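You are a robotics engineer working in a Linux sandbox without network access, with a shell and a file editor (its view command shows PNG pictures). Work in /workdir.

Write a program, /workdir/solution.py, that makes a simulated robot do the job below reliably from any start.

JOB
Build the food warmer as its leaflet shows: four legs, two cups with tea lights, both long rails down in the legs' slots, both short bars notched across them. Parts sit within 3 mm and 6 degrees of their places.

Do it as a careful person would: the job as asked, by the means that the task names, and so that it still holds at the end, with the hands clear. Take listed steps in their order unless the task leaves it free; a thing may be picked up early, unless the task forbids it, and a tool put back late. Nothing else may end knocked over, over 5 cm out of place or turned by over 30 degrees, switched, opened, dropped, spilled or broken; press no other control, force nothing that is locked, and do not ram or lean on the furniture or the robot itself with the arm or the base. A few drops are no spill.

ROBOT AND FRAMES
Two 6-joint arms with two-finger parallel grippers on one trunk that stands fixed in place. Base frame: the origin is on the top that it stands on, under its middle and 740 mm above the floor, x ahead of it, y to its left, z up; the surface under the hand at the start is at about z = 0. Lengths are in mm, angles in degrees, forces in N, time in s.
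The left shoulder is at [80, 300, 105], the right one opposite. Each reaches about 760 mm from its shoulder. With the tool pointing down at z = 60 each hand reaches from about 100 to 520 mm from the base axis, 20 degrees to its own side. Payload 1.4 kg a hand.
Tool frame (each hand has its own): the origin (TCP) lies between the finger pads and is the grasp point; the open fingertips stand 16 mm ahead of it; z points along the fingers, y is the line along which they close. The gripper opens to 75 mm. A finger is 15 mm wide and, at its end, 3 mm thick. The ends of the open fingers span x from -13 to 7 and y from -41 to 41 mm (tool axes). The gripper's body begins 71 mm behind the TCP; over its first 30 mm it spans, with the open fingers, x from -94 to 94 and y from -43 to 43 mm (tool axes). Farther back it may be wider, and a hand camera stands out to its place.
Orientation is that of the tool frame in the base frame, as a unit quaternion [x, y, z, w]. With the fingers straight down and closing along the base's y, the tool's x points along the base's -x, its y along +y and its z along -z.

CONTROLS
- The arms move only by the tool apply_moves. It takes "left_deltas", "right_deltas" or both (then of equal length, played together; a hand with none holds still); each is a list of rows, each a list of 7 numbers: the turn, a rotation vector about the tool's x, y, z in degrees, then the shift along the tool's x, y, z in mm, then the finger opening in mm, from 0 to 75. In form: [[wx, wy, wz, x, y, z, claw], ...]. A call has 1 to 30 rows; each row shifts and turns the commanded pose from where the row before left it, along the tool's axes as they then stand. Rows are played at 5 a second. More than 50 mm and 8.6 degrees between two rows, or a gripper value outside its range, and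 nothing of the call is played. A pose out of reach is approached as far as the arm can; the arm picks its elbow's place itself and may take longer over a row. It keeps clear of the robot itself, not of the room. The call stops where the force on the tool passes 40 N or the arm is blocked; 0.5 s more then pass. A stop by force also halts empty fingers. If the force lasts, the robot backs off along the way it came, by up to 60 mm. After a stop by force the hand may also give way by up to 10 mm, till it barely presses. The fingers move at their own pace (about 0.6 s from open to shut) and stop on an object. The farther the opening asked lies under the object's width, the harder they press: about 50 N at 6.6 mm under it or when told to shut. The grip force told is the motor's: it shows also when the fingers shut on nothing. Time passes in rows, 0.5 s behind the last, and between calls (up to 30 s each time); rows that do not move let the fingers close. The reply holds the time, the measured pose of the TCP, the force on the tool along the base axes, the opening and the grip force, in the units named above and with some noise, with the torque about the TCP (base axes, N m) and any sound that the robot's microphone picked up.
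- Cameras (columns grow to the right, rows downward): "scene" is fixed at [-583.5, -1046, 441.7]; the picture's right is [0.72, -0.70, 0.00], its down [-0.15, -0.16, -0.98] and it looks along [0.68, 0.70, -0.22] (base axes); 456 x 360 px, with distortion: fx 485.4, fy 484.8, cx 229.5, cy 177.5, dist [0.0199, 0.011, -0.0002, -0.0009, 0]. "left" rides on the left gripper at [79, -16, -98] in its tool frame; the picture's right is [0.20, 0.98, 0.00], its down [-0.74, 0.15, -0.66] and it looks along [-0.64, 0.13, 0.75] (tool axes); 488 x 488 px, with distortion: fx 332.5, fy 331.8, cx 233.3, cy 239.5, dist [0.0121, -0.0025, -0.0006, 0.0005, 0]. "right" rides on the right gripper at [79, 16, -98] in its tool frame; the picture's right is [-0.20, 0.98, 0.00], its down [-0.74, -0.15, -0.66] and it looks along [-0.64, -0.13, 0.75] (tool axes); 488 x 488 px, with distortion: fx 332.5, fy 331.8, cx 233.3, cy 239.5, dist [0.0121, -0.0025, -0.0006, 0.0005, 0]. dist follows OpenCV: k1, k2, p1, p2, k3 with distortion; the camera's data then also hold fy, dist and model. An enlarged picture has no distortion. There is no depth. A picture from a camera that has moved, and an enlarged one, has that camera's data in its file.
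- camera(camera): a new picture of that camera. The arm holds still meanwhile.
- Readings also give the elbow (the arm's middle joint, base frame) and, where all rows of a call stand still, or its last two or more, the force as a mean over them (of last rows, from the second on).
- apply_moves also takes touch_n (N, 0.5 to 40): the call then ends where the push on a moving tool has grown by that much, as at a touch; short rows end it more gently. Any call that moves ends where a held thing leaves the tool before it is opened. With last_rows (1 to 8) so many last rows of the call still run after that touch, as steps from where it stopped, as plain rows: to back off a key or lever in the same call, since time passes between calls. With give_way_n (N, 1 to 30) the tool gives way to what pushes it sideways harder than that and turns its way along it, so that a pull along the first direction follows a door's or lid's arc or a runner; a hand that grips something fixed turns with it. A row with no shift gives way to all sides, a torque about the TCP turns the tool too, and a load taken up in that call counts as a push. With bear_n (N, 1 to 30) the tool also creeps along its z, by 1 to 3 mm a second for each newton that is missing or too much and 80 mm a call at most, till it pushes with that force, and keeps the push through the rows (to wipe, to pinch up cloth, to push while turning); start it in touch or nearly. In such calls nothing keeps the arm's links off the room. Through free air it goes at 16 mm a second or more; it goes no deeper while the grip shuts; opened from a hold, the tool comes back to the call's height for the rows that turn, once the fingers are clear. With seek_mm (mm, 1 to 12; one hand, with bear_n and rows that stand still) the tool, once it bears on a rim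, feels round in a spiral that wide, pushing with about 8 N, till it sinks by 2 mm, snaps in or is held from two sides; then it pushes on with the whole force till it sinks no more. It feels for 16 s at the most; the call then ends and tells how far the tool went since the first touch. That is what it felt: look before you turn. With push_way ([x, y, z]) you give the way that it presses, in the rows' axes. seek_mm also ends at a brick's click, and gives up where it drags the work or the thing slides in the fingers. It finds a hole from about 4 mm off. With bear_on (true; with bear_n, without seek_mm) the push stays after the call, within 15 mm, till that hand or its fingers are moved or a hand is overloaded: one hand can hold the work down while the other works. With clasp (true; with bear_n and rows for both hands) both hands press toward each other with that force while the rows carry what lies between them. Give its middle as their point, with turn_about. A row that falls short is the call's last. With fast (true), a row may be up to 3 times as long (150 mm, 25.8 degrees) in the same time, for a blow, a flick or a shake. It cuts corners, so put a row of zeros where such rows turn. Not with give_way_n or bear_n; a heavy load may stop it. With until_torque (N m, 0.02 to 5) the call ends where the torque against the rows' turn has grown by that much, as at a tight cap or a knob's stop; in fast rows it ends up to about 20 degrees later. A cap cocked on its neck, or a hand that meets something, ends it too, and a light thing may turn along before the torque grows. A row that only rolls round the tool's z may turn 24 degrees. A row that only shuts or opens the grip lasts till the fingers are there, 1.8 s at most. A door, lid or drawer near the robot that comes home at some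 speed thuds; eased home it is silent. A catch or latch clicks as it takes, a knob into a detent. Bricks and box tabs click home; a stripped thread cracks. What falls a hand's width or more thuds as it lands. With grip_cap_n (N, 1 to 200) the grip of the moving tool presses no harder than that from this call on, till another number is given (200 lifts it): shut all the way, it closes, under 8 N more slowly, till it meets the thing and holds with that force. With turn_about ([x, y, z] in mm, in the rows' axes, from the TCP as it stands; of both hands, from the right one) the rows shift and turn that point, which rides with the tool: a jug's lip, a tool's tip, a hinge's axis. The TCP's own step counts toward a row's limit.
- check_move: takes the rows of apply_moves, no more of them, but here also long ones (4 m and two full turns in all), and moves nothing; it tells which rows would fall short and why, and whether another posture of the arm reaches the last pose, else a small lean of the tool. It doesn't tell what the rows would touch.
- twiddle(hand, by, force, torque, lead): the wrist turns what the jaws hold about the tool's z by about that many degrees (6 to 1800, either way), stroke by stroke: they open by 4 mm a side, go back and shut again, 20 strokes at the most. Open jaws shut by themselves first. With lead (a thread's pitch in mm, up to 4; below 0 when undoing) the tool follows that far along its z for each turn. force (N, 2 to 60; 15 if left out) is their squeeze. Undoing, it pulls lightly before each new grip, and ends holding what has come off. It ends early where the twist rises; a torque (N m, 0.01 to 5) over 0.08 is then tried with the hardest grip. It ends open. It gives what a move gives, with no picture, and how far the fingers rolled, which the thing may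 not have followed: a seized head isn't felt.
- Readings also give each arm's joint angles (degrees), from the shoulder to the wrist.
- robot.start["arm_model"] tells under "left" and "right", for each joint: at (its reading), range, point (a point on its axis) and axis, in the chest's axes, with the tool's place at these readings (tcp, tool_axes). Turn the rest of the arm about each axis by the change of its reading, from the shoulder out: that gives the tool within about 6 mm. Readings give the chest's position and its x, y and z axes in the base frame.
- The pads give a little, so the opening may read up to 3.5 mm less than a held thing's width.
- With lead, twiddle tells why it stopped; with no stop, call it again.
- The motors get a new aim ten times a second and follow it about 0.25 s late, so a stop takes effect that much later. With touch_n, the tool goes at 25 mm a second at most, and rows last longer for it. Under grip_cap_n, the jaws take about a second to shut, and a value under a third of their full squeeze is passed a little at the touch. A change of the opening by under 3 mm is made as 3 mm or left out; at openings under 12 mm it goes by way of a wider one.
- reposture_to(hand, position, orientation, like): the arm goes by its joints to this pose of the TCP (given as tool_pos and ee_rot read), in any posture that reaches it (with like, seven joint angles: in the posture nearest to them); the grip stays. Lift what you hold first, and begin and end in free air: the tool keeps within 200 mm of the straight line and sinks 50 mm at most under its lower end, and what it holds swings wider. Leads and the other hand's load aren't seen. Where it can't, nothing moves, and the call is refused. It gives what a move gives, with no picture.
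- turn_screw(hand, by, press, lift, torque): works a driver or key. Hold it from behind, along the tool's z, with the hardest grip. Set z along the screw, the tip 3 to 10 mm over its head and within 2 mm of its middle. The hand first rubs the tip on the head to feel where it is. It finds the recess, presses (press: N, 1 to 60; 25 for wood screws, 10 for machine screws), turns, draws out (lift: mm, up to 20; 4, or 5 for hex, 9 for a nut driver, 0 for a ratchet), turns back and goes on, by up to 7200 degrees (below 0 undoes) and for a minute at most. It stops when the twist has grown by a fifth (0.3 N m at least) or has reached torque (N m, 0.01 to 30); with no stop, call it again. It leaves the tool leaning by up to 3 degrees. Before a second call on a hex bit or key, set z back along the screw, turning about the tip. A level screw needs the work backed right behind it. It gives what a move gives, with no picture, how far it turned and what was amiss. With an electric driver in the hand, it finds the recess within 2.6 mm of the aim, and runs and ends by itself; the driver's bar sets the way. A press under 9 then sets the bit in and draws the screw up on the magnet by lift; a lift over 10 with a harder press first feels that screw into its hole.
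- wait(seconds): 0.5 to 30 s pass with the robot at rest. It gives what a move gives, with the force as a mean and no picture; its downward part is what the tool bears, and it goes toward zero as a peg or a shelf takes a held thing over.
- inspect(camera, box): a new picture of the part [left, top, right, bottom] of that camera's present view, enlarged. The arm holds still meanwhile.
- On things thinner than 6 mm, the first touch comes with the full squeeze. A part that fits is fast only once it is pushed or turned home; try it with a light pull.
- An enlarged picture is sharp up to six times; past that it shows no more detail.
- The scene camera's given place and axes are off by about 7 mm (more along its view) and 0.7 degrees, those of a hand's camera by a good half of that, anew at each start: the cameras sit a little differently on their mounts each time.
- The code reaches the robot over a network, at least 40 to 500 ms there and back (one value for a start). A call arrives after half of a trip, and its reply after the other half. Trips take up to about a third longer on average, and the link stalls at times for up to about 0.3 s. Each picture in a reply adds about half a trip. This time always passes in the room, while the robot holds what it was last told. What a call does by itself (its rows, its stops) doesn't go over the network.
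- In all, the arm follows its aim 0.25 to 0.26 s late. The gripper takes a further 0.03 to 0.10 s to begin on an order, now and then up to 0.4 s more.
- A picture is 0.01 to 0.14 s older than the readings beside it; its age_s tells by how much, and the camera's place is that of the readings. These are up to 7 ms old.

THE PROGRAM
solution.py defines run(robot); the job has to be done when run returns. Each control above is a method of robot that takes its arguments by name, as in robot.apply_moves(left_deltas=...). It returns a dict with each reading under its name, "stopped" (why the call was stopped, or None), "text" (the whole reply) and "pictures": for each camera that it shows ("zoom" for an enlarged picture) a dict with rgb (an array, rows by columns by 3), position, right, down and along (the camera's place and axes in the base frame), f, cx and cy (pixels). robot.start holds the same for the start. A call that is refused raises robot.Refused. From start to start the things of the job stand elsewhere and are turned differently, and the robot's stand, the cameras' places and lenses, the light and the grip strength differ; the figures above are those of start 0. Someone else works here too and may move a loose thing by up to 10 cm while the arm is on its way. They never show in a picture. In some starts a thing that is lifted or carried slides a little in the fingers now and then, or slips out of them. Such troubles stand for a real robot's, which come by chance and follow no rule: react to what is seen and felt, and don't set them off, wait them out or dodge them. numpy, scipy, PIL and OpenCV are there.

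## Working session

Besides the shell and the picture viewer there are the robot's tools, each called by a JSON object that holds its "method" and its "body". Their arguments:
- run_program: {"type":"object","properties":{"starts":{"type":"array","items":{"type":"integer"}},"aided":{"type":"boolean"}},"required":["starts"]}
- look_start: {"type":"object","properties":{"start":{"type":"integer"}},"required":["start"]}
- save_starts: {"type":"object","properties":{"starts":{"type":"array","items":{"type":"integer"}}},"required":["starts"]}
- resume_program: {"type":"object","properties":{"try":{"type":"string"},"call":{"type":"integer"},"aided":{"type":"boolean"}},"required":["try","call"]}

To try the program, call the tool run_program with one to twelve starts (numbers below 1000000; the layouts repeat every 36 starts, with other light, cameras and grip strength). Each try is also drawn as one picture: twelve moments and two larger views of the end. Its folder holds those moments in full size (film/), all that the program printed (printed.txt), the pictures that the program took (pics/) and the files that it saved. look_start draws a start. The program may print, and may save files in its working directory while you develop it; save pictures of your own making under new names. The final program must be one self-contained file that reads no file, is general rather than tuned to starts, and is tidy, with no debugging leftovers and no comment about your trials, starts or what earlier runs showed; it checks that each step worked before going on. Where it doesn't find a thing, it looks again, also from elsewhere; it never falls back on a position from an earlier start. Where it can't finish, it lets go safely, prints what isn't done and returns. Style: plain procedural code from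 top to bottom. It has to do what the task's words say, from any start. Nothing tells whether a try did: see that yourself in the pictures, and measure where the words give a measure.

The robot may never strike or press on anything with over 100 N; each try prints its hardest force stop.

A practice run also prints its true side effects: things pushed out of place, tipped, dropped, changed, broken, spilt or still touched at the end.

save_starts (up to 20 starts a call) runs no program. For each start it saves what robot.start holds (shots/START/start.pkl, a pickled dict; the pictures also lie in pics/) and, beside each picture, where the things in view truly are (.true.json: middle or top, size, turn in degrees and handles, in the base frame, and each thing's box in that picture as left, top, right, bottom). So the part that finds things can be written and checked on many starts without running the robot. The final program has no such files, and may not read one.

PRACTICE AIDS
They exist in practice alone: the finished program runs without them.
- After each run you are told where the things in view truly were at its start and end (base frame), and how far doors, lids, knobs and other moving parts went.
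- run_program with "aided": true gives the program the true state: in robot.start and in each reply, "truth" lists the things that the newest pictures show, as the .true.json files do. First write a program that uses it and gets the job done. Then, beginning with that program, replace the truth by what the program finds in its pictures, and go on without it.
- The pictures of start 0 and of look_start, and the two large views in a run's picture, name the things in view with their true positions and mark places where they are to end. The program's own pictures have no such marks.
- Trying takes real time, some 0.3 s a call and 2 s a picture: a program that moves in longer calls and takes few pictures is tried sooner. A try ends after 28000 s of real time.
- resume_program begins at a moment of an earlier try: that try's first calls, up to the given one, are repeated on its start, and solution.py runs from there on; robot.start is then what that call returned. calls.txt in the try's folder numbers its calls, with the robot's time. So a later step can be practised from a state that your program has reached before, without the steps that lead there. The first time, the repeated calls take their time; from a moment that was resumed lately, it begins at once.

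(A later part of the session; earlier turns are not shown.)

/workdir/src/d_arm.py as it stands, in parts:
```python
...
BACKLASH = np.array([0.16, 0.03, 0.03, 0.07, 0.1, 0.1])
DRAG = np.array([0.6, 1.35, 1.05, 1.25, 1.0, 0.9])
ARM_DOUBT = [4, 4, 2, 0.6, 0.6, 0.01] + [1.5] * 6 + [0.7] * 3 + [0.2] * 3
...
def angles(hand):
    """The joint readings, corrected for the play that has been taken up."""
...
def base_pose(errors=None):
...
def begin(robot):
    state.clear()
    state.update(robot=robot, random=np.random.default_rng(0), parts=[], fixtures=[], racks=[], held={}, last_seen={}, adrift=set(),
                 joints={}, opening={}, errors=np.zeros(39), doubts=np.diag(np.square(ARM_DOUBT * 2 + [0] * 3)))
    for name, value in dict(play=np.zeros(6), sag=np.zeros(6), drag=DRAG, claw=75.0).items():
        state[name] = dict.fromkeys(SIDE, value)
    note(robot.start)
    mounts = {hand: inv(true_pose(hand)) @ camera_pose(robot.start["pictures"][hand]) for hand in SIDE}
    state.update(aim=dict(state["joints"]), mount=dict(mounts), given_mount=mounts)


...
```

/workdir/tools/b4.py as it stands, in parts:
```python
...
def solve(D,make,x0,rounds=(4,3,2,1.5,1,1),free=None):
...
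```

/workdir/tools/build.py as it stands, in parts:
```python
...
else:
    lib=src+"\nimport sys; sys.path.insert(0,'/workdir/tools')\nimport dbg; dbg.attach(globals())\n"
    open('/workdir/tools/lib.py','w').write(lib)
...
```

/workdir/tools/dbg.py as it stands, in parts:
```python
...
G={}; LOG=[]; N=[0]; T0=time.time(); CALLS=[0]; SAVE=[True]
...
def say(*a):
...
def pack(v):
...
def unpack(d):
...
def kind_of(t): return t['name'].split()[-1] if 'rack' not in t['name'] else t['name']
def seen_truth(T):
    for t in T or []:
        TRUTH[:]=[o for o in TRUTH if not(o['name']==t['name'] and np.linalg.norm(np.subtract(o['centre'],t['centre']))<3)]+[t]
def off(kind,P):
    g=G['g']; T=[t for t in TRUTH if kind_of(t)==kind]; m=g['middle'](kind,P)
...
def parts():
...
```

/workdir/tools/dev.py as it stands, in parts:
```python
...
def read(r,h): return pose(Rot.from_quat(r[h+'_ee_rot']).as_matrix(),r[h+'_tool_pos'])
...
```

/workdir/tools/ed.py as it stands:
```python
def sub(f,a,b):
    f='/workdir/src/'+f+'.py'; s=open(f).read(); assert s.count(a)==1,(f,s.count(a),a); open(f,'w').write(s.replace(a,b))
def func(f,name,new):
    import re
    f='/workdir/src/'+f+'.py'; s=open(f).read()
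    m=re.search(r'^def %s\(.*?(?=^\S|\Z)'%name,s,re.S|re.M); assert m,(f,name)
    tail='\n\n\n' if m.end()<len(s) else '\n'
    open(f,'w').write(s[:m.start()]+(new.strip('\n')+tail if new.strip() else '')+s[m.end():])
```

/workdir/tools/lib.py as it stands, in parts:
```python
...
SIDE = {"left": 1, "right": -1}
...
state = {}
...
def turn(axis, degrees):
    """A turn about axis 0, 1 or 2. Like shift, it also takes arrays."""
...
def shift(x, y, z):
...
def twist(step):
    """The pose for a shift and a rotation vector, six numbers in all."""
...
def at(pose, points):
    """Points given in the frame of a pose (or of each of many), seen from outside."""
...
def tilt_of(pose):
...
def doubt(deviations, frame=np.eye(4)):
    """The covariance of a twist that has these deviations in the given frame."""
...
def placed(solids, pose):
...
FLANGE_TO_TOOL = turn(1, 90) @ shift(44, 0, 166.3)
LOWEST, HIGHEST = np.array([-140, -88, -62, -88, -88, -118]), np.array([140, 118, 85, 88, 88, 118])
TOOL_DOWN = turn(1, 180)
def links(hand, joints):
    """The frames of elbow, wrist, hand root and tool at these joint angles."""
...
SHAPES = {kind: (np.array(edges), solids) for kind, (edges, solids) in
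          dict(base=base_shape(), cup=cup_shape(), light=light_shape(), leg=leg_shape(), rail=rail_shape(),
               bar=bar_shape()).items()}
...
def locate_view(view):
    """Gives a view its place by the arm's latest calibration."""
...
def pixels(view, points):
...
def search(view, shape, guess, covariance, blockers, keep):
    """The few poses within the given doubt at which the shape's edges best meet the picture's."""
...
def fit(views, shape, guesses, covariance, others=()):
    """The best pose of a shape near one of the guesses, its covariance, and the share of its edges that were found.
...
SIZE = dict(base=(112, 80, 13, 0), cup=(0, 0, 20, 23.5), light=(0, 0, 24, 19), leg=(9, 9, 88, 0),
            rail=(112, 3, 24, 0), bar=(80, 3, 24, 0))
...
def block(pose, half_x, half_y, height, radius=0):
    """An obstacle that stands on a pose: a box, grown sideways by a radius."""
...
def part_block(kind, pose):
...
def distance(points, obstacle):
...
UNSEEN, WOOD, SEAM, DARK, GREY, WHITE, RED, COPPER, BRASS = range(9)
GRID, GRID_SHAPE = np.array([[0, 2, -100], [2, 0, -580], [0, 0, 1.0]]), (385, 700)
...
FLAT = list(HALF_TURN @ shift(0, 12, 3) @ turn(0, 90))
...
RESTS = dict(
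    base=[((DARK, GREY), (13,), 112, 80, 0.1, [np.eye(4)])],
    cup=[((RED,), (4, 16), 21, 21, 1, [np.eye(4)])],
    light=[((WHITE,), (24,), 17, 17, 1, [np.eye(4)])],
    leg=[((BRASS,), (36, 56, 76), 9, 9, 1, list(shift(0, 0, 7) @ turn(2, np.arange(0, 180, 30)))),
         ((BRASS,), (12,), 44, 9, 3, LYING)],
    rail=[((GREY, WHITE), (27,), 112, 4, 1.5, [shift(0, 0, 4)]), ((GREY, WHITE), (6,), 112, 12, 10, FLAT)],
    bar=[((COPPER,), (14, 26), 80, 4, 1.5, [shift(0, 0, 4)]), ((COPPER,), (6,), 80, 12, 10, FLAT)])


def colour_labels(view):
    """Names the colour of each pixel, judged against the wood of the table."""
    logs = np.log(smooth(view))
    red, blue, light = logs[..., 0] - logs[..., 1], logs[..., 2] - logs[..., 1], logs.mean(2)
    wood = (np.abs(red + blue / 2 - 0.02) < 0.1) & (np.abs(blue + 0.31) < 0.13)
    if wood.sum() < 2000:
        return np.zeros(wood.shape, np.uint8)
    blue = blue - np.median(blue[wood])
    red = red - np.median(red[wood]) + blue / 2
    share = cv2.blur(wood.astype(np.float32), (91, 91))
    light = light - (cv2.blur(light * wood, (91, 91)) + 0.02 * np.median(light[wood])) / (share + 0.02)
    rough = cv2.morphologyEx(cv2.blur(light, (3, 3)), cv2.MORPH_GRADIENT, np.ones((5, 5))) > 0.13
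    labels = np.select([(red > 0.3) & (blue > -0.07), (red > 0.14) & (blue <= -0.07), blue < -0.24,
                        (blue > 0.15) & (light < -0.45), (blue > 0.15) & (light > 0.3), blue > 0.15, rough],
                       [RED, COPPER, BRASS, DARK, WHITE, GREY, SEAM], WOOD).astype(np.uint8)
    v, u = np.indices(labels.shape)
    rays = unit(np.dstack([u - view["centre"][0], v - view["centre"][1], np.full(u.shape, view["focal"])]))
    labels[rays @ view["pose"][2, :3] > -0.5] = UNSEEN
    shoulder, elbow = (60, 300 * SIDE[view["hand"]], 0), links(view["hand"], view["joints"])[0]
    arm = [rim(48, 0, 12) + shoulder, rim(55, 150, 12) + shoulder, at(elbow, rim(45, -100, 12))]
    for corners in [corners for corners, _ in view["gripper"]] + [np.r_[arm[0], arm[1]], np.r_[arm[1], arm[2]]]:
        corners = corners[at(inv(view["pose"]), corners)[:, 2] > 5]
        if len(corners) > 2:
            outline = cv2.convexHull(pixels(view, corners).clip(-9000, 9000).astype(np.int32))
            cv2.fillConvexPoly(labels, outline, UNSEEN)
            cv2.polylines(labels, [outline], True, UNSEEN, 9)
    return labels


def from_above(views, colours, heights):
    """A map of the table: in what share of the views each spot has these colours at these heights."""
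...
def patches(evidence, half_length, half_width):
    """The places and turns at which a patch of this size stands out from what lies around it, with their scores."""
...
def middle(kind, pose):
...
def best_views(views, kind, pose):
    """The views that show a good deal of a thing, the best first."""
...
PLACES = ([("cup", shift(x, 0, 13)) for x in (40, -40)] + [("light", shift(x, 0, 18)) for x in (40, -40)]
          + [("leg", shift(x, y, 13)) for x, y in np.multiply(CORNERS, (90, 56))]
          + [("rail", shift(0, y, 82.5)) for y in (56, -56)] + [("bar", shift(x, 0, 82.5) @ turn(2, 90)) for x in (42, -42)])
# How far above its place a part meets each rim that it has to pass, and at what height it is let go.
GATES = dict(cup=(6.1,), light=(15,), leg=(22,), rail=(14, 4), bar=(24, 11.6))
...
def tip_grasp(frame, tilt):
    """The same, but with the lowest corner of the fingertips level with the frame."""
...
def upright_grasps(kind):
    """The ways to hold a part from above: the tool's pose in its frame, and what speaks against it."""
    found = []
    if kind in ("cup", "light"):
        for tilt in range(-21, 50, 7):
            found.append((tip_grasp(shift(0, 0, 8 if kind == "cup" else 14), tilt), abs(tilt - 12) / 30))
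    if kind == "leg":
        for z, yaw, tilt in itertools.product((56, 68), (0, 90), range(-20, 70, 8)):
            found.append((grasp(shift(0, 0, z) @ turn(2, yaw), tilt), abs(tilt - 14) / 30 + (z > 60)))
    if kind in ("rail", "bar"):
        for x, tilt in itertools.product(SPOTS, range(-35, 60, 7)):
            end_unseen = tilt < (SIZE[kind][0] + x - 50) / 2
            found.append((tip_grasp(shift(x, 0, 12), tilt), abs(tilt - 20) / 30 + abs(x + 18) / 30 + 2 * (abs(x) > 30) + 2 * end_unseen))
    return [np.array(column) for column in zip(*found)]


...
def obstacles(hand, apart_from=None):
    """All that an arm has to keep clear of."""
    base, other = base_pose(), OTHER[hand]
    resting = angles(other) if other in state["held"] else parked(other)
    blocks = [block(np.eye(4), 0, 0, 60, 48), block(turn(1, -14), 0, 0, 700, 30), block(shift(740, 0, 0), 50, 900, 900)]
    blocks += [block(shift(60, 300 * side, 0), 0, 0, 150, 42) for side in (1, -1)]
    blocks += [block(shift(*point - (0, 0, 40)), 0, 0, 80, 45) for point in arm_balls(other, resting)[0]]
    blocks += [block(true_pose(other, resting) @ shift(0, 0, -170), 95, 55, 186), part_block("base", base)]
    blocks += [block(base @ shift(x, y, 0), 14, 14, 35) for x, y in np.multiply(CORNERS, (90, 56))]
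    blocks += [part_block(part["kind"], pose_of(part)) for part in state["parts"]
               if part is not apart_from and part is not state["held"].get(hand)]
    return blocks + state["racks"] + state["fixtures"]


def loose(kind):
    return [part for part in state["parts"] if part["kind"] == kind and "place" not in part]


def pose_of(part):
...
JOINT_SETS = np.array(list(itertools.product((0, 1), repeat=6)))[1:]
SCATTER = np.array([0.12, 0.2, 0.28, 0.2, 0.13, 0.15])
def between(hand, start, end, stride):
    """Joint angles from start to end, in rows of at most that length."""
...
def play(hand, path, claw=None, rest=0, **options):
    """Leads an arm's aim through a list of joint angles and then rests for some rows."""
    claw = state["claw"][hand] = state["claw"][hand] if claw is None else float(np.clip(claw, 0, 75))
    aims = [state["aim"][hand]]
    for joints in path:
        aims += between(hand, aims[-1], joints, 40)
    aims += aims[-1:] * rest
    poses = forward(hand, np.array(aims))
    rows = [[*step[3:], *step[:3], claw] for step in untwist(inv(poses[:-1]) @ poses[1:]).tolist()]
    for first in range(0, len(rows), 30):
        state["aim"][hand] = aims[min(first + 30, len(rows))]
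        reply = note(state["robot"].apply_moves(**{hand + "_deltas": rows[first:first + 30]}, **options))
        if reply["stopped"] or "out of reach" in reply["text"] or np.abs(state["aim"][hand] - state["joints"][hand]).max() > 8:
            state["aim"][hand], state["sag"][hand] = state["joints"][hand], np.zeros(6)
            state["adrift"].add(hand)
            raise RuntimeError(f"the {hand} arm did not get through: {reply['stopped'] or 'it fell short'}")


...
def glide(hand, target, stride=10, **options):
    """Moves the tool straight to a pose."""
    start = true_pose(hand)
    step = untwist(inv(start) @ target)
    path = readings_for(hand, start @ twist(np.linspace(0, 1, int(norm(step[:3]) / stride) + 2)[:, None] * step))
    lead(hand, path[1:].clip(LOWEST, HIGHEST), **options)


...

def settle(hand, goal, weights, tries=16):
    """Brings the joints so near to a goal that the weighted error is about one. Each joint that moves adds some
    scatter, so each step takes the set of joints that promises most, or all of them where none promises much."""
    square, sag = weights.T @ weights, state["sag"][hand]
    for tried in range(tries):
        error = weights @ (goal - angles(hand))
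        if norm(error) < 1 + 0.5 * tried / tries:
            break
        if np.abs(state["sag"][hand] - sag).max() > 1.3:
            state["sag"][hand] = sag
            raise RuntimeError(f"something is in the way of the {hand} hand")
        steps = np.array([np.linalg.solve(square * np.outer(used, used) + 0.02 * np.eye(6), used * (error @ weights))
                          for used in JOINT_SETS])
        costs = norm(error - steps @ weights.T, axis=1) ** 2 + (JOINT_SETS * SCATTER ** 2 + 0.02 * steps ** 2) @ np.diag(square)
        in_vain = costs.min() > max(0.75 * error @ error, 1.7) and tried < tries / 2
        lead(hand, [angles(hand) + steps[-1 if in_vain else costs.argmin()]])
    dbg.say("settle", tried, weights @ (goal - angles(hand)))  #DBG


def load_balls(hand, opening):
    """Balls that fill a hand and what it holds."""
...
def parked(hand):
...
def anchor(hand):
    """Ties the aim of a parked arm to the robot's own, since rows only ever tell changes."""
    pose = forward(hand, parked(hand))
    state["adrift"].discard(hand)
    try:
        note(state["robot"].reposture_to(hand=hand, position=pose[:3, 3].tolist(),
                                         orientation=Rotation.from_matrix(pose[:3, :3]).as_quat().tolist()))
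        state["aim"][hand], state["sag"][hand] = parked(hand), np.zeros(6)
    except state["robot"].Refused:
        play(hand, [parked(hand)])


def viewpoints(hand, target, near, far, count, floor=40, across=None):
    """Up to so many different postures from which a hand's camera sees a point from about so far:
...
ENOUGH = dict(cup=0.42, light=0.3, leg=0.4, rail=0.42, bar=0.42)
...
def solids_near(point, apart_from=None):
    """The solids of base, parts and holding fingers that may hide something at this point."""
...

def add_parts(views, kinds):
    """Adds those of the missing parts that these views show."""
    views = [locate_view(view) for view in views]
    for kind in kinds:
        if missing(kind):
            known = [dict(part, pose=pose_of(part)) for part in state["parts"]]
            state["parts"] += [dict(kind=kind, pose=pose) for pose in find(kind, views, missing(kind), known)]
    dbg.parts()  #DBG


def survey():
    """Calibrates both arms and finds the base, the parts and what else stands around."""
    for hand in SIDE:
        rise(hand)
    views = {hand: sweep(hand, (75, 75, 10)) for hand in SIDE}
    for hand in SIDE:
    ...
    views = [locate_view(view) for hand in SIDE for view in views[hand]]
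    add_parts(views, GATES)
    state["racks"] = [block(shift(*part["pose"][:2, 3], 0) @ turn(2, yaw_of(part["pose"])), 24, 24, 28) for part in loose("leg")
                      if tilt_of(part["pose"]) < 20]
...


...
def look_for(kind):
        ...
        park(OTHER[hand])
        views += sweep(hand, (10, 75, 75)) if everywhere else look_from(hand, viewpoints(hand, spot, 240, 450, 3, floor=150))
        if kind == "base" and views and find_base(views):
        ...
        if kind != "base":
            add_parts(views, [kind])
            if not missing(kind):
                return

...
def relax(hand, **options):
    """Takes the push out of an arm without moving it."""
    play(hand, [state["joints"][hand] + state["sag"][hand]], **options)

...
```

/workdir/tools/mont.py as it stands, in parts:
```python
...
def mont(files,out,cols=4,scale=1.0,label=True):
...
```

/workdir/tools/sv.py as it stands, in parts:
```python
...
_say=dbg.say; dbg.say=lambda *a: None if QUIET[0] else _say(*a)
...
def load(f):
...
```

```bash
cd /workdir && cp -r src src_022 && cat > /tmp/e.py <<'E'
import sys; sys.path.insert(0,'/workdir/tools')
from ed import *
sub('a_geometry',"np.array([-140, -88, -62, -88, -88, -118]), np.array([140, 118, 85, 88, 88, 118])",
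    "np.array([-140, -87, -65, -87.5, -87.5, -117.5]), np.array([140, 117, 84, 87.5, 87.5, 117.5])")
sub('d_arm',"DRAG = np.array([0.6, 1.35, 1.05, 1.25, 1.0, 0.9])","DRAG, SAG = np.array([0.5, 1.45, 1.15, 1.2, 1.05, 0.75]), np.array([0, -0.45, -0.3, -0.15, 0, 0])")
sub('d_arm',"sag=np.zeros(6), drag","sag=SAG, drag")
sub('h_move',"aims += between(hand, aims[-1], joints, 40)","aims += between(hand, aims[-1], np.clip(joints, LOWEST, HIGHEST), 40)")
sub('h_move','''state["aim"][hand], state["sag"][hand] = state["joints"][hand], np.zeros(6)''','''state["aim"][hand], state["sag"][hand] = state["joints"][hand], SAG''')
sub('h_move','''parked(hand), np.zeros(6)''','''parked(hand), SAG''')
func('h_move','lead','''
def strain(hand, joints):
    """By what factor the arm's weight raises each joint's sag and friction, for each row of joint angles."""
    reach = np.mean([norm(frame[:, :2, 3] - (60, 300 * SIDE[hand]), axis=1) for frame in links(hand, joints)[:3]], 0)
    return 1 + np.outer(reach / 350 - 0.73, np.eye(6)[1])


def lead(hand, path, free=True, rest=2, **options):
    """Takes the joints through these angles. The aim runs ahead of each moving joint by what its friction takes,
    and in free air that amount is learnt from where the joint comes to rest."""
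    start, path = state["joints"][hand], np.r_[[angles(hand)], path]
    sag, drag = state["sag"][hand] * strain(hand, path), state["drag"][hand] * strain(hand, path)
    moving, ways = np.ptp(path, axis=0) > 0.04, np.sign(np.diff(path, axis=0))
    resting = start + sag[0] + np.clip(state["aim"][hand] - start - sag[0], -0.6 * drag[0], 0.6 * drag[0])
    aims = np.r_[[start + sag[0] + 0.8 * ways[0] * drag[0]], path[1:] + sag[1:] + ways * (drag[1:] + BACKLASH)]
    play(hand, np.where(moving, aims, resting), rest=rest, **options)
    dbg.led(hand, path, moving, ways[-1], free)  #DBG
    if free:
        stuck = np.abs(state["joints"][hand] - start) < 0.3 * np.abs(path[-1] - path[0])
        miss = (state["aim"][hand] - state["joints"][hand] - sag[-1] - ways[-1] * (drag[-1] - 0.2 * stuck)) * moving
        state["sag"][hand] = np.clip(state["sag"][hand] + 0.3 * miss.clip(-1, 1), SAG - 2, SAG + 2)
        state["drag"][hand] = np.clip(state["drag"][hand] + 0.1 * miss * ways[-1], 0.6 * DRAG, 1.5 * DRAG)
''')
sub('h_move','''    lead(hand, path[1:].clip(LOWEST, HIGHEST), **options)''','''    lead(hand, path[1:], **options)''')
func('h_move','settle','''
def settle(hand, goal, weights, tries=16):
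    """Brings the joints so near to a goal that the weighted error is about one, unless something is in the way. Each joint
    that moves adds some scatter, so each step takes the set of joints that promises most, or all where none promises much."""
    square, sag = weights.T @ weights, state["sag"][hand]
    for tried in range(tries):
        error = weights @ (goal - angles(hand))
        if norm(error) < 1 + 0.5 * tried / tries:
            break
        steps = np.array([np.linalg.solve(square * np.outer(used, used) + 0.02 * np.eye(6), used * (error @ weights))
                          for used in JOINT_SETS])
        costs = norm(error - steps @ weights.T, axis=1) ** 2 + (JOINT_SETS * SCATTER ** 2 + 0.02 * steps ** 2) @ np.diag(square)
        in_vain = costs.min() > max(0.75 * error @ error, 1.7) and tried < tries / 2
        lead(hand, [angles(hand) + steps[-1 if in_vain else costs.argmin()]])
        if np.abs(state["sag"][hand] - sag).max() > 1:
            state["sag"][hand] = sag
            dbg.say("BLOCKED", hand)  #DBG
            break
    dbg.say("settle", tried, weights @ (goal - angles(hand)))  #DBG
''')
sub('j_work','''    play(hand, [state["joints"][hand] + state["sag"][hand]], **options)''','''    play(hand, state["joints"][hand] + state["sag"][hand] * strain(hand, angles(hand)[None]), **options)''')
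sub('g_plan',"tip_grasp(shift(x, 0, 12), tilt)","tip_grasp(shift(x, 0, 14), tilt)")
sub('g_plan',"blocks += [block(shift(60, 300 * side, 0), 0, 0, 150, 42) for side in (1, -1)]","blocks += [block(shift(60, 300 * SIDE[arm], 0), 0, 0, 150, radius) for arm, radius in ((hand, 42), (other, 60))]")
E
python /tmp/e.py; python tools/build.py; cat tools/pl.py; cat > /tmp/f.py <<'E'
import pickle,glob,sys,numpy as np
sys.path.insert(0,'/workdir/tools'); from lib import *
rows=[]
for run in sorted(glob.glob('runs/022_*')):
    for e in pickle.load(open(run+'/log.pkl','rb'))['led']:
        if e['free'] and e['way'][1] and abs(e['q']+e['play']-e['start'])[1]>.15 and abs(e['end']-e['start'])[1]>.1:
            rows.append((e['way'][1],(e['aim']-e['q'])[1],strain(e['hand'],e['q'][None])[0,1]))
R=np.array(rows)
for w in (1,-1):
    S=R[R[:,0]==w]
    for lo in (.4,.7,1,1.2):
        T=S[(S[:,2]>lo)&(S[:,2]<lo+.3)]; print(w,lo,len(T),np.percentile(T[:,1]/T[:,2],[15,50,85]).round(2))
E
python /tmp/f.py
```

```text
from sv import *
from tab import things
LEAF={2:(583,-215),4:(583,-15),5:(583,-215),9:(583,-215),11:(583,-115),15:(583,-215),20:(583,-115),21:(583,-215),22:(533,35),24:(583,-215),26:(583,-215),30:(583,-115),31:(533,-165),32:(583,85),34:(583,-215)}
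EXTRA={6:[(191,199)],32:[(501,375)]}
def setup(s):
    T=things(s); state.clear()
    class R: start=pickle.load(open('shots/%d/start.pkl'%s,'rb'))
    begin(R); state['joints']={h:parked(h) for h in SIDE}; state['aim']=dict(state['joints']); state['play']={h:np.zeros(6) for h in SIDE}
    B=[tpose(t) for t in T if kind_of(t)=='base'][0]; state['errors'][36:]=B[0,3],B[1,3],yaw_of(B)
    state['parts']=[dict(kind=kind_of(t),pose=tpose(t)) for t in T if kind_of(t) in GATES]+[dict(kind='cup',pose=shift(*p,0)) for p in EXTRA.get(s,[])]
    L=[t['centre'][:2] for t in T if kind_of(t)=='leaflet']; L=L[0] if L else LEAF[s]
    lo=min(at(p['pose'],[(SIZE[p['kind']][0]*a,0,0) for a in(1,-1)])[:,1].min() for p in state['parts'])-65
    state['racks']=[block(shift(*p['pose'][:2,3],0)@turn(2,yaw_of(p['pose'])),24,24,28) for p in loose('leg')]
    state['fixtures']=[leaflet_block(shift(L[0]-96,L[1],0)),block(shift(500,lo-300,0),170,300,215),block(shift(300,lo-300,0),100,300,80)]
if __name__=='__main__':
  for s in (map(int,sys.argv[1:]) if len(sys.argv)>1 else range(36)):
    setup(s); out=[]; t0=time.time(); C=[]; dbg.say=lambda *a: C.append(a)
    out.append('far%.0f'%max(norm(p['pose'][:2,3]-base_pose()[:2,3]) for p in state['parts']))
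    out.append('vp%s'%[len(viewpoints(h,base_pose()[:3,3],240,480,6,150)) or -len(viewpoints(h,base_pose()[:3,3],480,700,6,150)) for h in SIDE])
    while open_places():
        pl=open_places(); k=PLACES[pl[0]][0]; job=None
        try: job=choose_job(pl)
        except RuntimeError: pass
        if job is None:
            out.append(k+':NONE'); part=(loose(k) or [dict(kind=k)])[0]; place=pl[0]
            if 'pose' not in part: state['parts'].append(part)
        else:
            part,h,P,g,place=job; out.append('%s%s%.0f'%(k[:2],h[0].upper(),max(c[2] for c in C[-1][2]) if C[-1][0]=='jobs' else -min(c[1] for c in C[-1][1])))
        part.update(place=place,on_base=PLACES[place][1])
    print(s,*out,'%.0fs'%(time.time()-t0))
1 0.4 28 [0.52 1.02 1.58]
1 0.7 125 [0.72 1.06 1.39]
1 1 101 [0.54 1.01 1.31]
1 1.2 55 [0.48 0.92 1.24]
-1 0.4 15 [-1.36 -1.14 -0.74]
-1 0.7 58 [-2.31 -1.93 -1.45]
-1 1 61 [-2.42 -2.1  -1.73]
-1 1.2 45 [-2.59 -2.15 -1.62]
```

```bash
cd /workdir && cat tools/b1.py | head -20; cat tools/mont.py; cat > /tmp/f.py <<'E'
import pickle,glob,sys,numpy as np,re
sys.path.insert(0,'/workdir/tools'); from lib import *
from mont import mont
PAL=np.array([(0,0,0),(60,110,140),(0,60,90),(90,40,40),(200,150,150),(255,255,255),(0,0,255),(0,120,255),(0,255,255)],np.uint8)
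ims=[]
for run in ('022_start0','022_start3','022_start7','022_start10'):
    L=open(f'runs/{run}/dbg.txt').read().splitlines(); idx=[i for i,l in enumerate(L) if 'CHECK rail' in l]
    n=int(re.search(r'fit (\d+)',L[idx[1]-1]).group(1))
    v=dbg.unpack(pickle.load(open(f'runs/{run}/fits/{n:03d}.pkl','rb'))['views'][0])
    ims.append((v['rgb'][:,:,::-1],PAL[colour_labels(v)]))
mont([i[0] for i in ims]+[i[1] for i in ims],'pics/m.png',4)
E
python /tmp/f.py
```

```text
from sv import *
import re
def loadfit(d,n):
    f=pickle.load(open(f'runs/{d}/fits/{n:03d}.pkl','rb')); V=[dbg.unpack(v) for v in f['views']]
    f['others']=f['blockers'][0][len(V[0]['gripper']):]; f['n']=n; f['V']=sorted(V,key=lambda v:v['focal']); return f
if __name__=='__main__':
  for d in ['021_start0','021_start7','021_start10','021_start3']:
    for l in open(f'runs/{d}/dbg.txt'):
        m=re.search(r'fit (\d+) warmer share (\S+)',l)
        if m and float(m[2])<0.5:
            f=loadfit(d,int(m[1])); t=time.time()
            cov=doubt((3,3,2,.6,.6,.6),inv(f['guess'])@f['V'][0]['tool'])
            P,_,sh=fit(f['V'],f['shape'],[f['guess']],cov,f['others'])
            print(d,m[1],len(f['V']),m[2],'%.2f'%sh,untwist(inv(f['guess']@twist(np.zeros(6)))@P),untwist(inv(f['V'][0]['tool'])@P@inv(f['guess'])@f['V'][0]['tool']),'%.1fs'%(time.time()-t))
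import sys,cv2,numpy as np
def mont(files,out,cols=4,scale=1.0,label=True):
    ims=[]
    for f in files:
        im=cv2.imread(f) if isinstance(f,str) else f
        if scale!=1: im=cv2.resize(im,None,fx=scale,fy=scale,interpolation=cv2.INTER_AREA if scale<1 else cv2.INTER_CUBIC)
        im=im.copy()
        if label and isinstance(f,str): cv2.putText(im,'/'.join(f.split('/')[-3:])[-40:],(3,12),0,0.4,(0,255,255),1)
        ims.append(im)
    h=max(i.shape[0] for i in ims); w=max(i.shape[1] for i in ims)
    rows=(len(ims)+cols-1)//cols
    M=np.zeros((rows*h,cols*w,3),np.uint8)
    for k,i in enumerate(ims): M[k//cols*h:k//cols*h+i.shape[0],k%cols*w:k%cols*w+i.shape[1]]=i
    cv2.imwrite(out,M)
if __name__=='__main__':
    mont(sys.argv[4:],sys.argv[1],int(sys.argv[2]),float(sys.argv[3]))
```

View /workdir/pics/m.png

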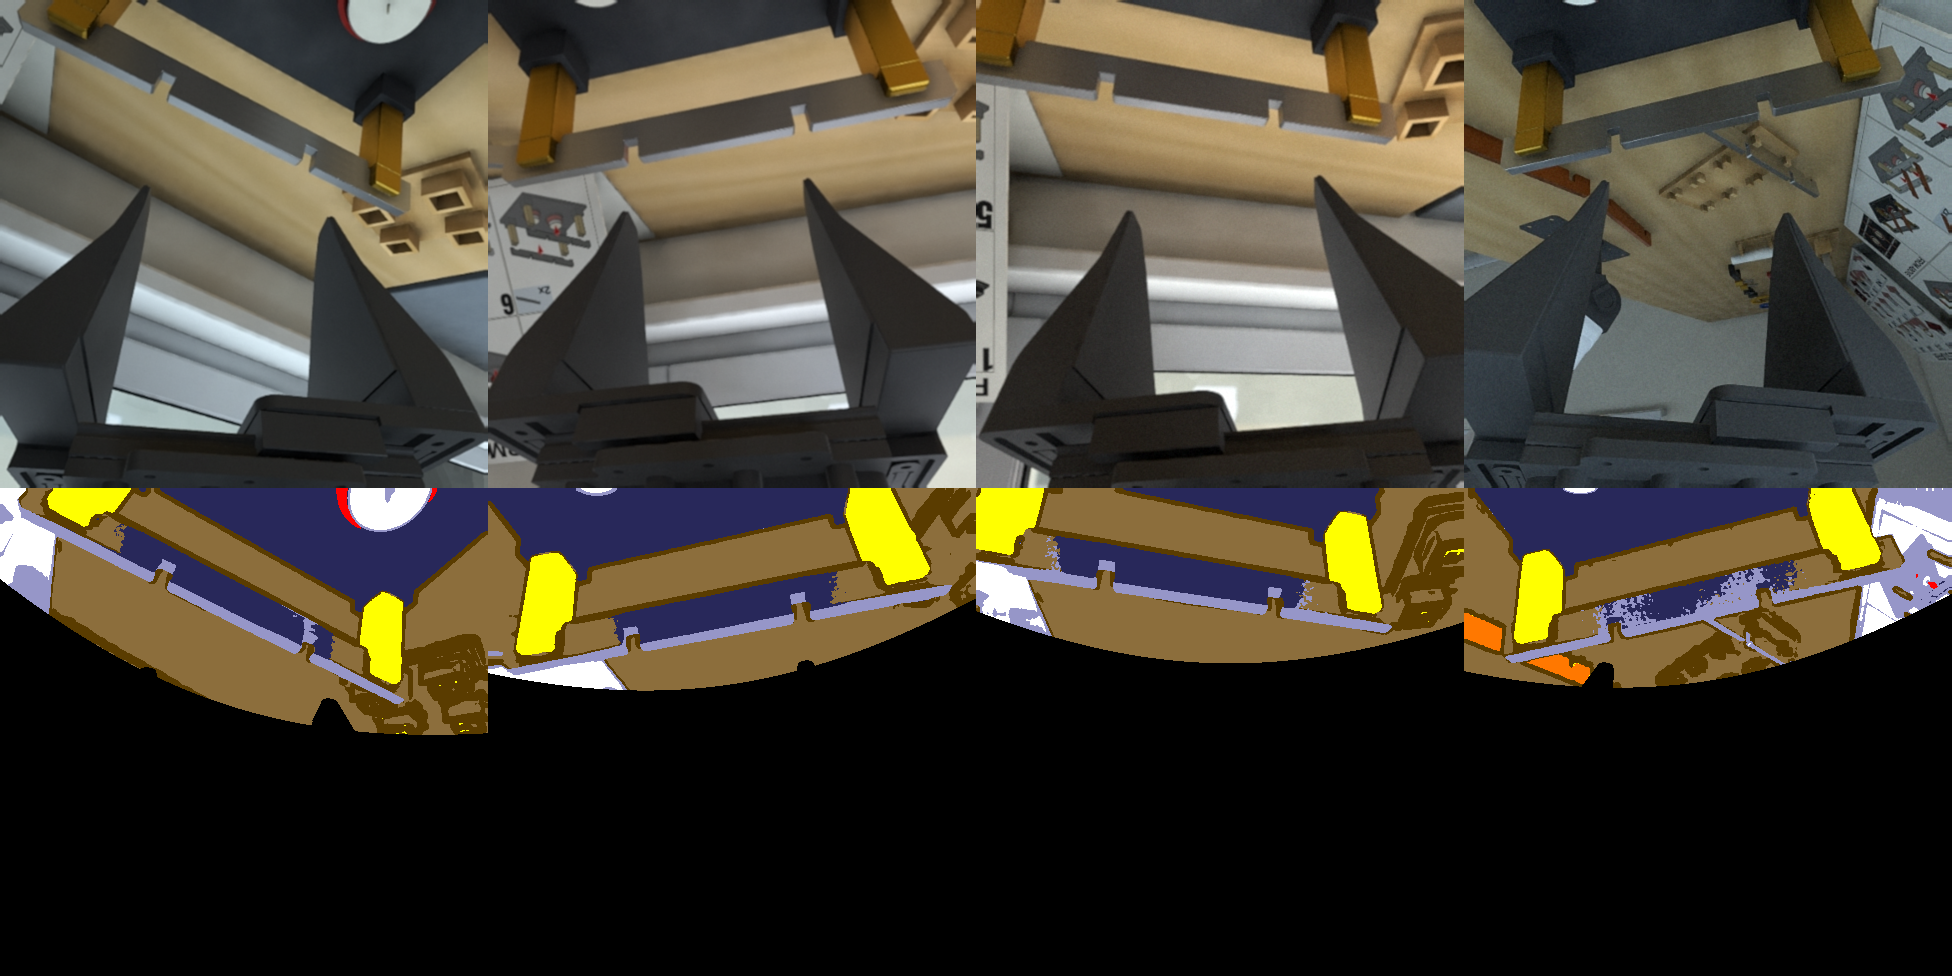

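```bash
cd /workdir && cat > /tmp/e.py <<'E'
import sys; sys.path.insert(0,'/workdir/tools')
from ed import *
sub('f_find','''    bar=[((COPPER,), (14, 26), 80, 4, 1.5, [shift(0, 0, 4)]), ((COPPER,), (6,), 80, 12, 10, FLAT)])
''','''    bar=[((COPPER,), (14, 26), 80, 4, 1.5, [shift(0, 0, 4)]), ((COPPER,), (6,), 80, 12, 10, FLAT)])
# For a part that lies any way: its half length and width, and its turns about its middle when it lies along x.
TUMBLED = [turn(2, yaw) @ turn(0, tilt) for tilt in range(0, 181, 45) for yaw in range(0, 360 if tilt % 180 else 1, 60)]
ROLLED = list(turn(0, np.arange(0, 360, 45)))
STRAY = dict(cup=(22, 22, TUMBLED), light=(17, 17, TUMBLED), rail=(112, 12, ROLLED), bar=(80, 12, ROLLED),
             leg=(44, 10, [turn(0, roll) @ turn(1, end) for roll in (0, 45, 90, 135) for end in (90, -90)]))


def paint(labels, view, corners, label):
    """Gives one label to all pixels that a convex solid covers or nearly covers."""
    corners = corners[at(inv(view["pose"]), corners)[:, 2] > 5]
    if len(corners) > 2:
        outline = cv2.convexHull(pixels(view, corners).clip(-9000, 9000).astype(np.int32))
        cv2.fillConvexPoly(labels, outline, label)
        cv2.polylines(labels, [outline], True, label, 9)
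''')
sub('f_find','''        corners = corners[at(inv(view["pose"]), corners)[:, 2] > 5]
        if len(corners) > 2:
            outline = cv2.convexHull(pixels(view, corners).clip(-9000, 9000).astype(np.int32))
            cv2.fillConvexPoly(labels, outline, UNSEEN)
            cv2.polylines(labels, [outline], True, UNSEEN, 9)
    return labels''','''        paint(labels, view, corners, UNSEEN)
    return labels''')
func('f_find','find','''
def resting_guesses(kind, views):
    """For each patch of a part's colour on the table: its score, the poses that would explain it, and their doubt."""
    found = []
    for colours, heights, half_length, half_width, lean, poses in RESTS[kind]:
        yaw = 2.5 if half_length > half_width else 12 if kind == "leg" else 0.1
        covariance = doubt((5, 4, 4, lean, min(lean, 2), yaw), inv(poses[0]))
        found += [(score - (norm(patch[:2, 3] - base_pose()[:2, 3]) / 900) ** 2, patch @ np.array(poses), covariance)
                  for score, patch in patches(from_above(views, colours, heights), half_length, half_width)]
    return sorted(found, key=lambda guess: -guess[0])


def stray_guesses(kind, views):
    """The same for a part that may lean or lie on something: lines in space on which the views agree that its colour shows."""
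    random, (half_length, half_width, turns) = state["random"], STRAY[kind]
    views = [dict(view, labels=colour_labels(view)) for view in views]
    for view, part in itertools.product(views, of_kind(kind)):
        for corners, _ in placed(SHAPES[kind][1], pose_of(part)):
            paint(view["labels"], view, corners, WOOD)
    evidence = np.array([cv2.blur(from_above(views, RESTS[kind][0][0], (z,)), (3, 3)) for z in range(0, 120, 4)])
    inner = [(x, 0, 0) for x in np.linspace(4 - half_length, half_length - 4, 9)]
    outer = [(x, s * (half_width + 10), 0) for x, _, _ in inner[::2] for s in (1, -1)] + [(s * (half_length + 10), 0, 0) for s in (1, -1)]
    level, row, column = random.permutation(np.argwhere(evidence > 0.6 * evidence.max()))[np.arange(60000) % (evidence > 0.6 * evidence.max()).sum()].T
    lines = shift(*(GRID[:2] @ (column, row, row ** 0)), 4 * level) @ turn(2, random.uniform(0, 180, 60000)) @ turn(1, random.normal(0, 20, 60000))
    for size in (6, 4, 3, 2, 1, 0):
        x, y, z = np.moveaxis(at(lines, inner + outer), -1, 0)
        spots = np.rint([z / 4, (x - GRID[0, 2]) / 2, (y - GRID[1, 2]) / 2]).astype(int)
        values = evidence.flat[np.ravel_multi_index(spots, evidence.shape, mode="clip")] * (z > -4)
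        scores = values[:, :9].mean(1) - values[:, 9:].mean(1) - z.mean(1) / 600
        order = np.argsort(-scores)
        order = order[np.sort(np.unique(lines[order, :2, 3] // 8, axis=0, return_index=True)[1])[:300]]
        lines, scores = lines[order], scores[order]
        if size:
            steps = random.normal(size=(40, len(lines), 6)) * (1, 1, 1, 0, 60 / half_length, 60 / half_length) * size
            lines = np.r_[lines, (lines @ twist(steps.reshape(-1, 6)).reshape(40, -1, 4, 4)).reshape(-1, 4, 4)]
    found, to_foot = [], shift(0, 0, -SIZE[kind][2] / 2)
    deviations = (5, 5, 5, 18, 18, 0.1) if SIZE[kind][3] else (5, 5, 6, 7, 7, 15) if kind == "leg" else (6, 5, 5, 15, 3, 3)
    for score, line in zip(scores, lines):
        if score > 0.2 and all(norm(line[:2, 3] - middle(kind, guesses[0])[:2]) > 30 for _, guesses, _ in found):
            line = shift(*line[:3, 3]) if SIZE[kind][3] else line
            found.append((score, line @ np.array(turns) @ to_foot, doubt(deviations, inv(to_foot))))
    return found


def agreed_pose(kind, views, guesses, covariance):
    """The pose near one of the guesses on which the best views agree, and the share of its edges that they show."""
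    views, others = best_views(views, kind, guesses[0])[:3], solids_near(middle(kind, guesses[0]))
    results = [(guesses[0], 0)]
    for view in views:
        pose, _, share = fit([view], SHAPES[kind], guesses, covariance, others)
        if share > max(results[-1][1] - 0.1, ENOUGH[kind]):
            alike = doubt((3, 3, 3, 2, 2, 0.1 if SIZE[kind][3] else 2), shift(0, 0, SIZE[kind][2] / 2))
            shares = [fit([other], SHAPES[kind], [pose], alike, others)[2] for other in views if other is not view]
            results = sorted(results + [(pose, np.mean([share, *shares, max(shares, default=share)]))], key=lambda result: result[1])
    return results[-1]


def find(kind, views, strays):
    """Adds to the list of parts the missing ones of a kind that these views show."""
    fitted = []
    for score, guesses, covariance in resting_guesses(kind, views)[:len(PLACES_OF[kind]) + 4] + (stray_guesses(kind, views)[:3] if strays else []):
        if is_new(kind, guesses[0]):
            pose, share = agreed_pose(kind, views, guesses, covariance)
            dbg.say("candidate", kind, len(guesses), score, middle(kind, guesses[0]), share, dbg.off(kind, pose))  #DBG
            fitted += [(score + 3 * share, pose)] * int(share > ENOUGH[kind])
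    for _, pose in sorted(fitted, key=lambda result: -result[0]):
        if missing(kind) and is_new(kind, pose):
            state["parts"].append(dict(kind=kind, pose=pose))


def is_new(kind, pose):
    return all(distance(middle(kind, pose), part_block(kind, pose_of(part))) > 8 for part in of_kind(kind))


def of_kind(kind):
    return [part for part in state["parts"] if part["kind"] == kind]


def missing(kind):
    return len(PLACES_OF[kind]) - len(of_kind(kind))
''')
func('i_look','missing','')
func('i_look','add_parts','')
sub('i_look','''    add_parts(views, GATES)
''','''    for kind in GATES:
        find(kind, views, strays=False)
    dbg.parts()  #DBG
''')
sub('i_look','''            add_parts(views, [kind])
''','''            find(kind, [locate_view(view) for view in views], strays=True)
            dbg.parts()  #DBG
''')
sub('i_look',"viewpoints(hand, spot, 240, 450, 3, floor=150))","viewpoints(hand, spot, 240, 450, 4, floor=150))\n        dbg.looked(kind, views)  #DBG")
sub('g_plan',"# How far above its place","PLACES_OF = {kind: [place for place, (other, _) in enumerate(PLACES) if other == kind] for kind, _ in PLACES}\n# How far above its place")
sub('g_plan','''[part for part in state["parts"] if part["kind"] == kind and "place" not in part]''','''[part for part in of_kind(kind) if "place" not in part]''')
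E
python /tmp/e.py; cat >> tools/dbg.py <<'E'
def looked(kind,views):
    st=G['g']['state']
    if SAVE[0]: pickle.dump(dict(kind=kind,views=[pack(v) for v in views],truth=NOW,state={k:v for k,v in st.items() if k not in('robot','reply')}),open('looked_%04d.pkl'%CALLS[0],'wb'))
E
python - <<'E'
s=open('/workdir/tools/dbg.py').read()
s=s.replace('''def seen_truth(T):
''','''NOW=[]
def seen_truth(T):
    NOW[:]=NOW[-12:]+[T or []]
''')
open('/workdir/tools/dbg.py','w').write(s)
E
python tools/build.py; cat tools/sv.py; ls runs/*/surveyed.pkl | wc -l; ls tools
```

```text
import sys,glob,pickle,time,os; sys.path.insert(0,'/workdir/tools'); os.chdir('/workdir')
from lib import *
from layouts import kind as kind_of
from mont import mont
dbg.SAVE[0]=False; QUIET=[True]
_say=dbg.say; dbg.say=lambda *a: None if QUIET[0] else _say(*a)
FILES=sorted(glob.glob('runs/*/survey.pkl'))
def tpose(t):
    P=shift(*t['centre'])@turn(2,t['yaw'])
    if t['tilt']>45: P=P@turn(0,t['tilt'])
    return P@shift(0,0,-t['size'][2]/2)
def load(f):
    d=pickle.load(open(f,'rb')); state.clear()
    state.update(joints={}, opening={}, mount=dict(d['mount']), errors=np.zeros(39), parts=[], held={}, play={hand: np.zeros(6) for hand in SIDE}, doubts=np.diag(np.square(ARM_DOUBT * 2 + [1000, 1000, 100])))
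    V=[dbg.unpack(v) for v in d['views']]
    return d,V
def truths(d,k): return [tpose(t) for t in d['truth'] if kind_of(t)==k]
def loadc(f):
    d,V=load(f); state.update(pickle.load(open(f.replace('survey','cal'),'rb'))); V=[locate_view(v) for v in V if v['focal']<350]
    return d,V
20
__pycache__
b1.py
b2.py
b3.py
b4.py
b5.py
b6.py
build.py
cal1.py
cal2.py
dbg.py
dev.py
ed.py
eng.py
fing.py
fm.py
fr3.py
fr4.py
fr5.py
fric.py
fric2.py
geo1.py
geo2.py
geo3.py
gm.py
kin.py
layouts.py
lg.sh
lib.py
mont.py
pl.py
rng.sh
shp.py
shp2.py
surv.py
surv2.py
surv3.py
sv.py
sv1.py
sv2.py
sv3.py
sv4.py
sv5.py
tab.py
zm.py
```

```bash
cd /workdir && cat > tools/fs.py <<'E'
from sv import *
def lsv(f):
    d=pickle.load(open(f,'rb')); state.clear(); state.update(d['state']); state.setdefault('racks',[]); state.setdefault('given_mount',state['mount'])
    V=[locate_view(dbg.unpack(v)) for v in d['views']]; return d,V
if __name__=='__main__':
  strays=sys.argv[1]=='1'
  for r in sys.argv[2:]:
    d,V=lsv(f'runs/{r}/surveyed.pkl'); dbg.TRUTH[:]=d['truth']; state['parts']=[]; t=time.time(); out=[]
    for kind in GATES: find(kind,V,strays)
    bad=[]
    for p in state['parts']:
        T=[t_ for t_ in d['truth'] if dbg.kind_of(t_)==p['kind']]; m=middle(p['kind'],p['pose'])
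        e=min([norm(m-t_['centre']) for t_ in T] or [99])
        if e>12 or tilt_of(p['pose'])>6: bad.append(dbg.off(p['kind'],p['pose']))
    print(r,len(state['parts']),'%.0fs'%(time.time()-t),bad,flush=True)
E
ls -d runs/*/surveyed.pkl | cut -d/ -f2 | tr '\n' ' '; (python tools/fs.py 0 019_start22 019_start26 019_start32 019_start4 022_start6 > /tmp/a.txt 2>&1 &  python tools/fs.py 0 022_start0 022_start10 022_start14 022_start3 022_start7 > /tmp/b.txt 2>&1; wait); cat /tmp/a.txt /tmp/b.txt
```

```text
019_start0 019_start22 019_start26 019_start32 019_start4 019_start6 020_start0 020_start10 020_start3 020_start7 021_start0 021_start10 021_start3 021_start7 022_start0 022_start10 022_start14 022_start3 022_start6 022_start7 019_start22 12 23s ['cup(80,709) e[-17.   4.   0.] y0 t0', 'light(98,446) e[-12.   2.  -1.] y0 t0', 'light(67,563) e[-16.   2.  -3.] y0 t0', 'leg(232,649) e[-14.   5.  -1.] y1 t0', 'leg(246,586) e[-16.   4.  -2.] y1 t0', 'leg(311,600) e[-13.   3.  -1.] y-1 t1', 'leg(293,663) e[-15.   4.  -1.] y3 t0']
019_start26 11 21s ['leg(465,338) e[  7. -11.   0.] y-1 t0', 'leg(446,392) e[  7. -17.  -1.] y-1 t1', 'leg(384,377) e[  6. -13.  -1.] y0 t0', 'rail(452,-164) e[ -8. -11.   3.] y-2 t0']
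019_start32 12 21s ['cup(486,377) e[-15.   2.  -1.] y0 t0', 'cup(111,410) e[-14.   1.  -0.] y0 t0', 'light(19,503) e[-15.   1.  -1.] y0 t0', 'light(118,696) e[-16.   2.  -1.] y0 t0', 'leg(367,644) e[-12.  -0.  -1.] y-2 t0', 'leg(280,678) e[-15.   2.  -1.] y0 t0', 'leg(307,619) e[-14.   1.  -1.] y-0 t0', 'leg(340,703) e[-13.   1.  -1.] y-0 t0', 'rail(369,145) e[-14.   2.  -1.] y1 t1', 'rail(121,189) e[-20.   8.   6.] y1 t1', 'bar(330,158) e[-15.   3.  -5.] y0 t1', 'bar(292,167) e[-15.   0.  -4.] y0 t0']
019_start4 11 17s ['cup(477,480) e[ 16. -12.  -2.] y0 t0', 'cup(558,549) e[ 18. -13.  -2.] y0 t0', 'light(47,496) e[18. -1. -1.] y0 t0', 'light(236,523) e[20. -5. -3.] y0 t0', 'leg(340,602) e[20. -6. -3.] y-0 t1', 'leg(342,537) e[21. -7. -1.] y-1 t1', 'leg(405,601) e[21. -8. -3.] y-3 t1', 'leg(403,534) e[ 18. -11.  -2.] y-1 t0', 'rail(384,721) e[-23. 648. -30.] y88 t66', 'rail(420,61) e[ 13. -12.  -2.] y-1 t0', 'bar(542,277) e[ 15. -14.   5.] y-0 t1']
022_start6 12 23s ['rail(448,-237) e[-4. -7. -0.] y-1 t91']
022_start0 12 24s []
022_start10 12 26s []
022_start14 12 22s ['rail(442,-251) e[-7. -6. -2.] y-1 t111']
022_start3 12 23s []
022_start7 12 24s []
```

```bash
cd /workdir && cat > /tmp/f.py <<'E'
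import sys; sys.path.insert(0,'/workdir/tools')
from fs import *
import sv
dbg.say=lambda *a: sv._say(*a) if a[0]=='candidate' else None
for r in ('019_start26','019_start4'):
    d,V=lsv(f'runs/{r}/surveyed.pkl'); dbg.TRUTH[:]=d['truth']; state['parts']=[]
    print(r,[(t['name'][-4:],t['centre'],t['yaw']) for t in d['truth'] if dbg.kind_of(t) in('rail','bar')])
    for kind in ('rail','bar'): find(kind,V,True)
E
python /tmp/f.py
```

```text
019_start26 [('rail', [354.0, 120.0, 12.0], 102.0), (' bar', [141.0, -209.0, 12.0], -91.0), ('rail', [460.0, -153.0, 12.0], -92.0), (' bar', [188.0, 32.0, 12.0], -13.0)]
candidate rail 1 0.65 [352. 110.  16.] 0.75 rail(351,111) e[-3. -9.  3.] y-2 t1
candidate rail 1 0.45 [ 450. -166.   16.] 0.66 rail(452,-164) e[ -8. -11.   3.] y-2 t0
candidate rail 2 0.26 [360. 114.   3.] 0.43 rail(350,112) e[-4. -8. -8.] y-2 t81
candidate rail 1 0.24 [330. 232.  16.] 0 rail(330,232) e[-24. 112.   4.] y-2 t0
candidate rail 1 0.24 [374. -14.  16.] 0 rail(374,-14) e[  20. -134.    4.] y-2 t0
candidate rail 2 0.23 [ 492. -126.    3.] 0.56 rail(493,-127) e[33. 26. -8.] y0 t104
candidate rail 8 0.76 [351.92 114.6   25.08] 0.72 rail(349,113) e[-5. -7. 10.] y-1 t3
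candidate rail 8 0.69 [ 479.77 -311.19   14.23] 0.57 rail(474,-311) e[  14. -158.    4.] y-3 t158
candidate rail 8 0.68 [ 488.18 -351.28    7.65] 0.51 rail(474,-352) e[  14. -199.   -3.] y-1 t159
candidate bar 1 0.58 [184.  28.  16.] 0.84 bar(184,27) e[-4. -5.  1.] y-2 t1
candidate bar 1 0.38 [ 132. -210.   16.] 0.75 bar(132,-210) e[-9. -1.  3.] y-1 t2
candidate bar 2 0.24 [186.  30.   3.] 0.57 bar(184,29) e[-4. -3. -9.] y-2 t121
candidate bar 1 0.20 [272.   6.  16.] 0 bar(272,6) e[ 84. -26.   4.] y-0 t0
candidate bar 1 0.05 [94. 50. 16.] 0 bar(94,50) e[-94.  18.   4.] y-0 t0
candidate bar 1 0.03 [ 136. -118.   16.] 0 bar(136,-118) e[-5. 91.  4.] y1 t0
candidate bar 8 0.89 [184.66  28.38  12.61] 0.84 bar(184,30) e[-4. -2. -0.] y-2 t1
candidate bar 8 0.79 [ 132.11 -210.99   20.07] 0.74 bar(131,-213) e[-10.  -4.   0.] y-1 t2
candidate bar 8 0.67 [218.    20.2   12.47] 0.65 bar(209,20) e[ 21. -12.   2.] y-3 t3
019_start4 [('rail', [169.0, 9.0, 12.0], -130.0), (' bar', [228.0, 159.0, 12.0], 0.0), ('rail', [407.0, 73.0, 20.0], -89.0), (' bar', [527.0, 291.0, 12.0], 143.0)]
candidate rail 1 0.19 [178.   0.  16.] 0.54 rail(179,-1) e[ 10. -10.   3.] y-1 t1
candidate rail 1 0.17 [420.  62.  16.] 0.55 rail(420,61) e[ 13. -12.  -2.] y-1 t0
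candidate rail 2 0.14 [138. 512.   3.] 0 rail(138,512) e[-31. 503.  -9.] y-40 t90
candidate rail 2 0.06 [380. 732.   3.] 0.60 rail(384,721) e[-23. 648. -30.] y88 t66
candidate rail 2 0.06 [-100.  -22.    3.] 0.45 rail(-99,-21) e[-268.  -30.  -10.] y39 t74
candidate rail 2 0.03 [282. 818.   3.] 0.40 rail(287,816) e[-120.  743.  -17.] y-2 t89
candidate rail 8 0.63 [381.43 729.17   7.03] 0.56 rail(382,716) e[-25. 643. -27.] y-89 t112
candidate rail 8 0.59 [-73.92   1.75 102.2 ] 0 rail(-74,2) e[-243.   -7.   90.] y12 t64
candidate rail 8 0.59 [569.19 728.51  -1.34] 0.52 rail(565,718) e[158. 645. -33.] y88 t90
candidate bar 1 0.38 [536. 278.  16.] 0.63 bar(542,277) e[ 15. -14.   5.] y-0 t1
candidate bar 1 0.30 [240. 152.  16.] 0.28 bar(237,154) e[ 9. -5.  3.] y-1 t0
candidate bar 2 0.24 [544. 280.   3.] 0.35 bar(542,280) e[ 15. -11.  -9.] y-2 t109
candidate bar 8 0.61 [546.35 278.     2.02] 0.62 bar(547,279) e[ 20. -12.  -6.] y-1 t1
candidate bar 8 0.50 [519.92 297.68   4.32] 0.48 bar(524,294) e[-3.  3. -6.] y1 t176
candidate bar 8 0.47 [240.46 151.44   5.06] 0.29 bar(239,151) e[11. -8. -6.] y-1 t171
```

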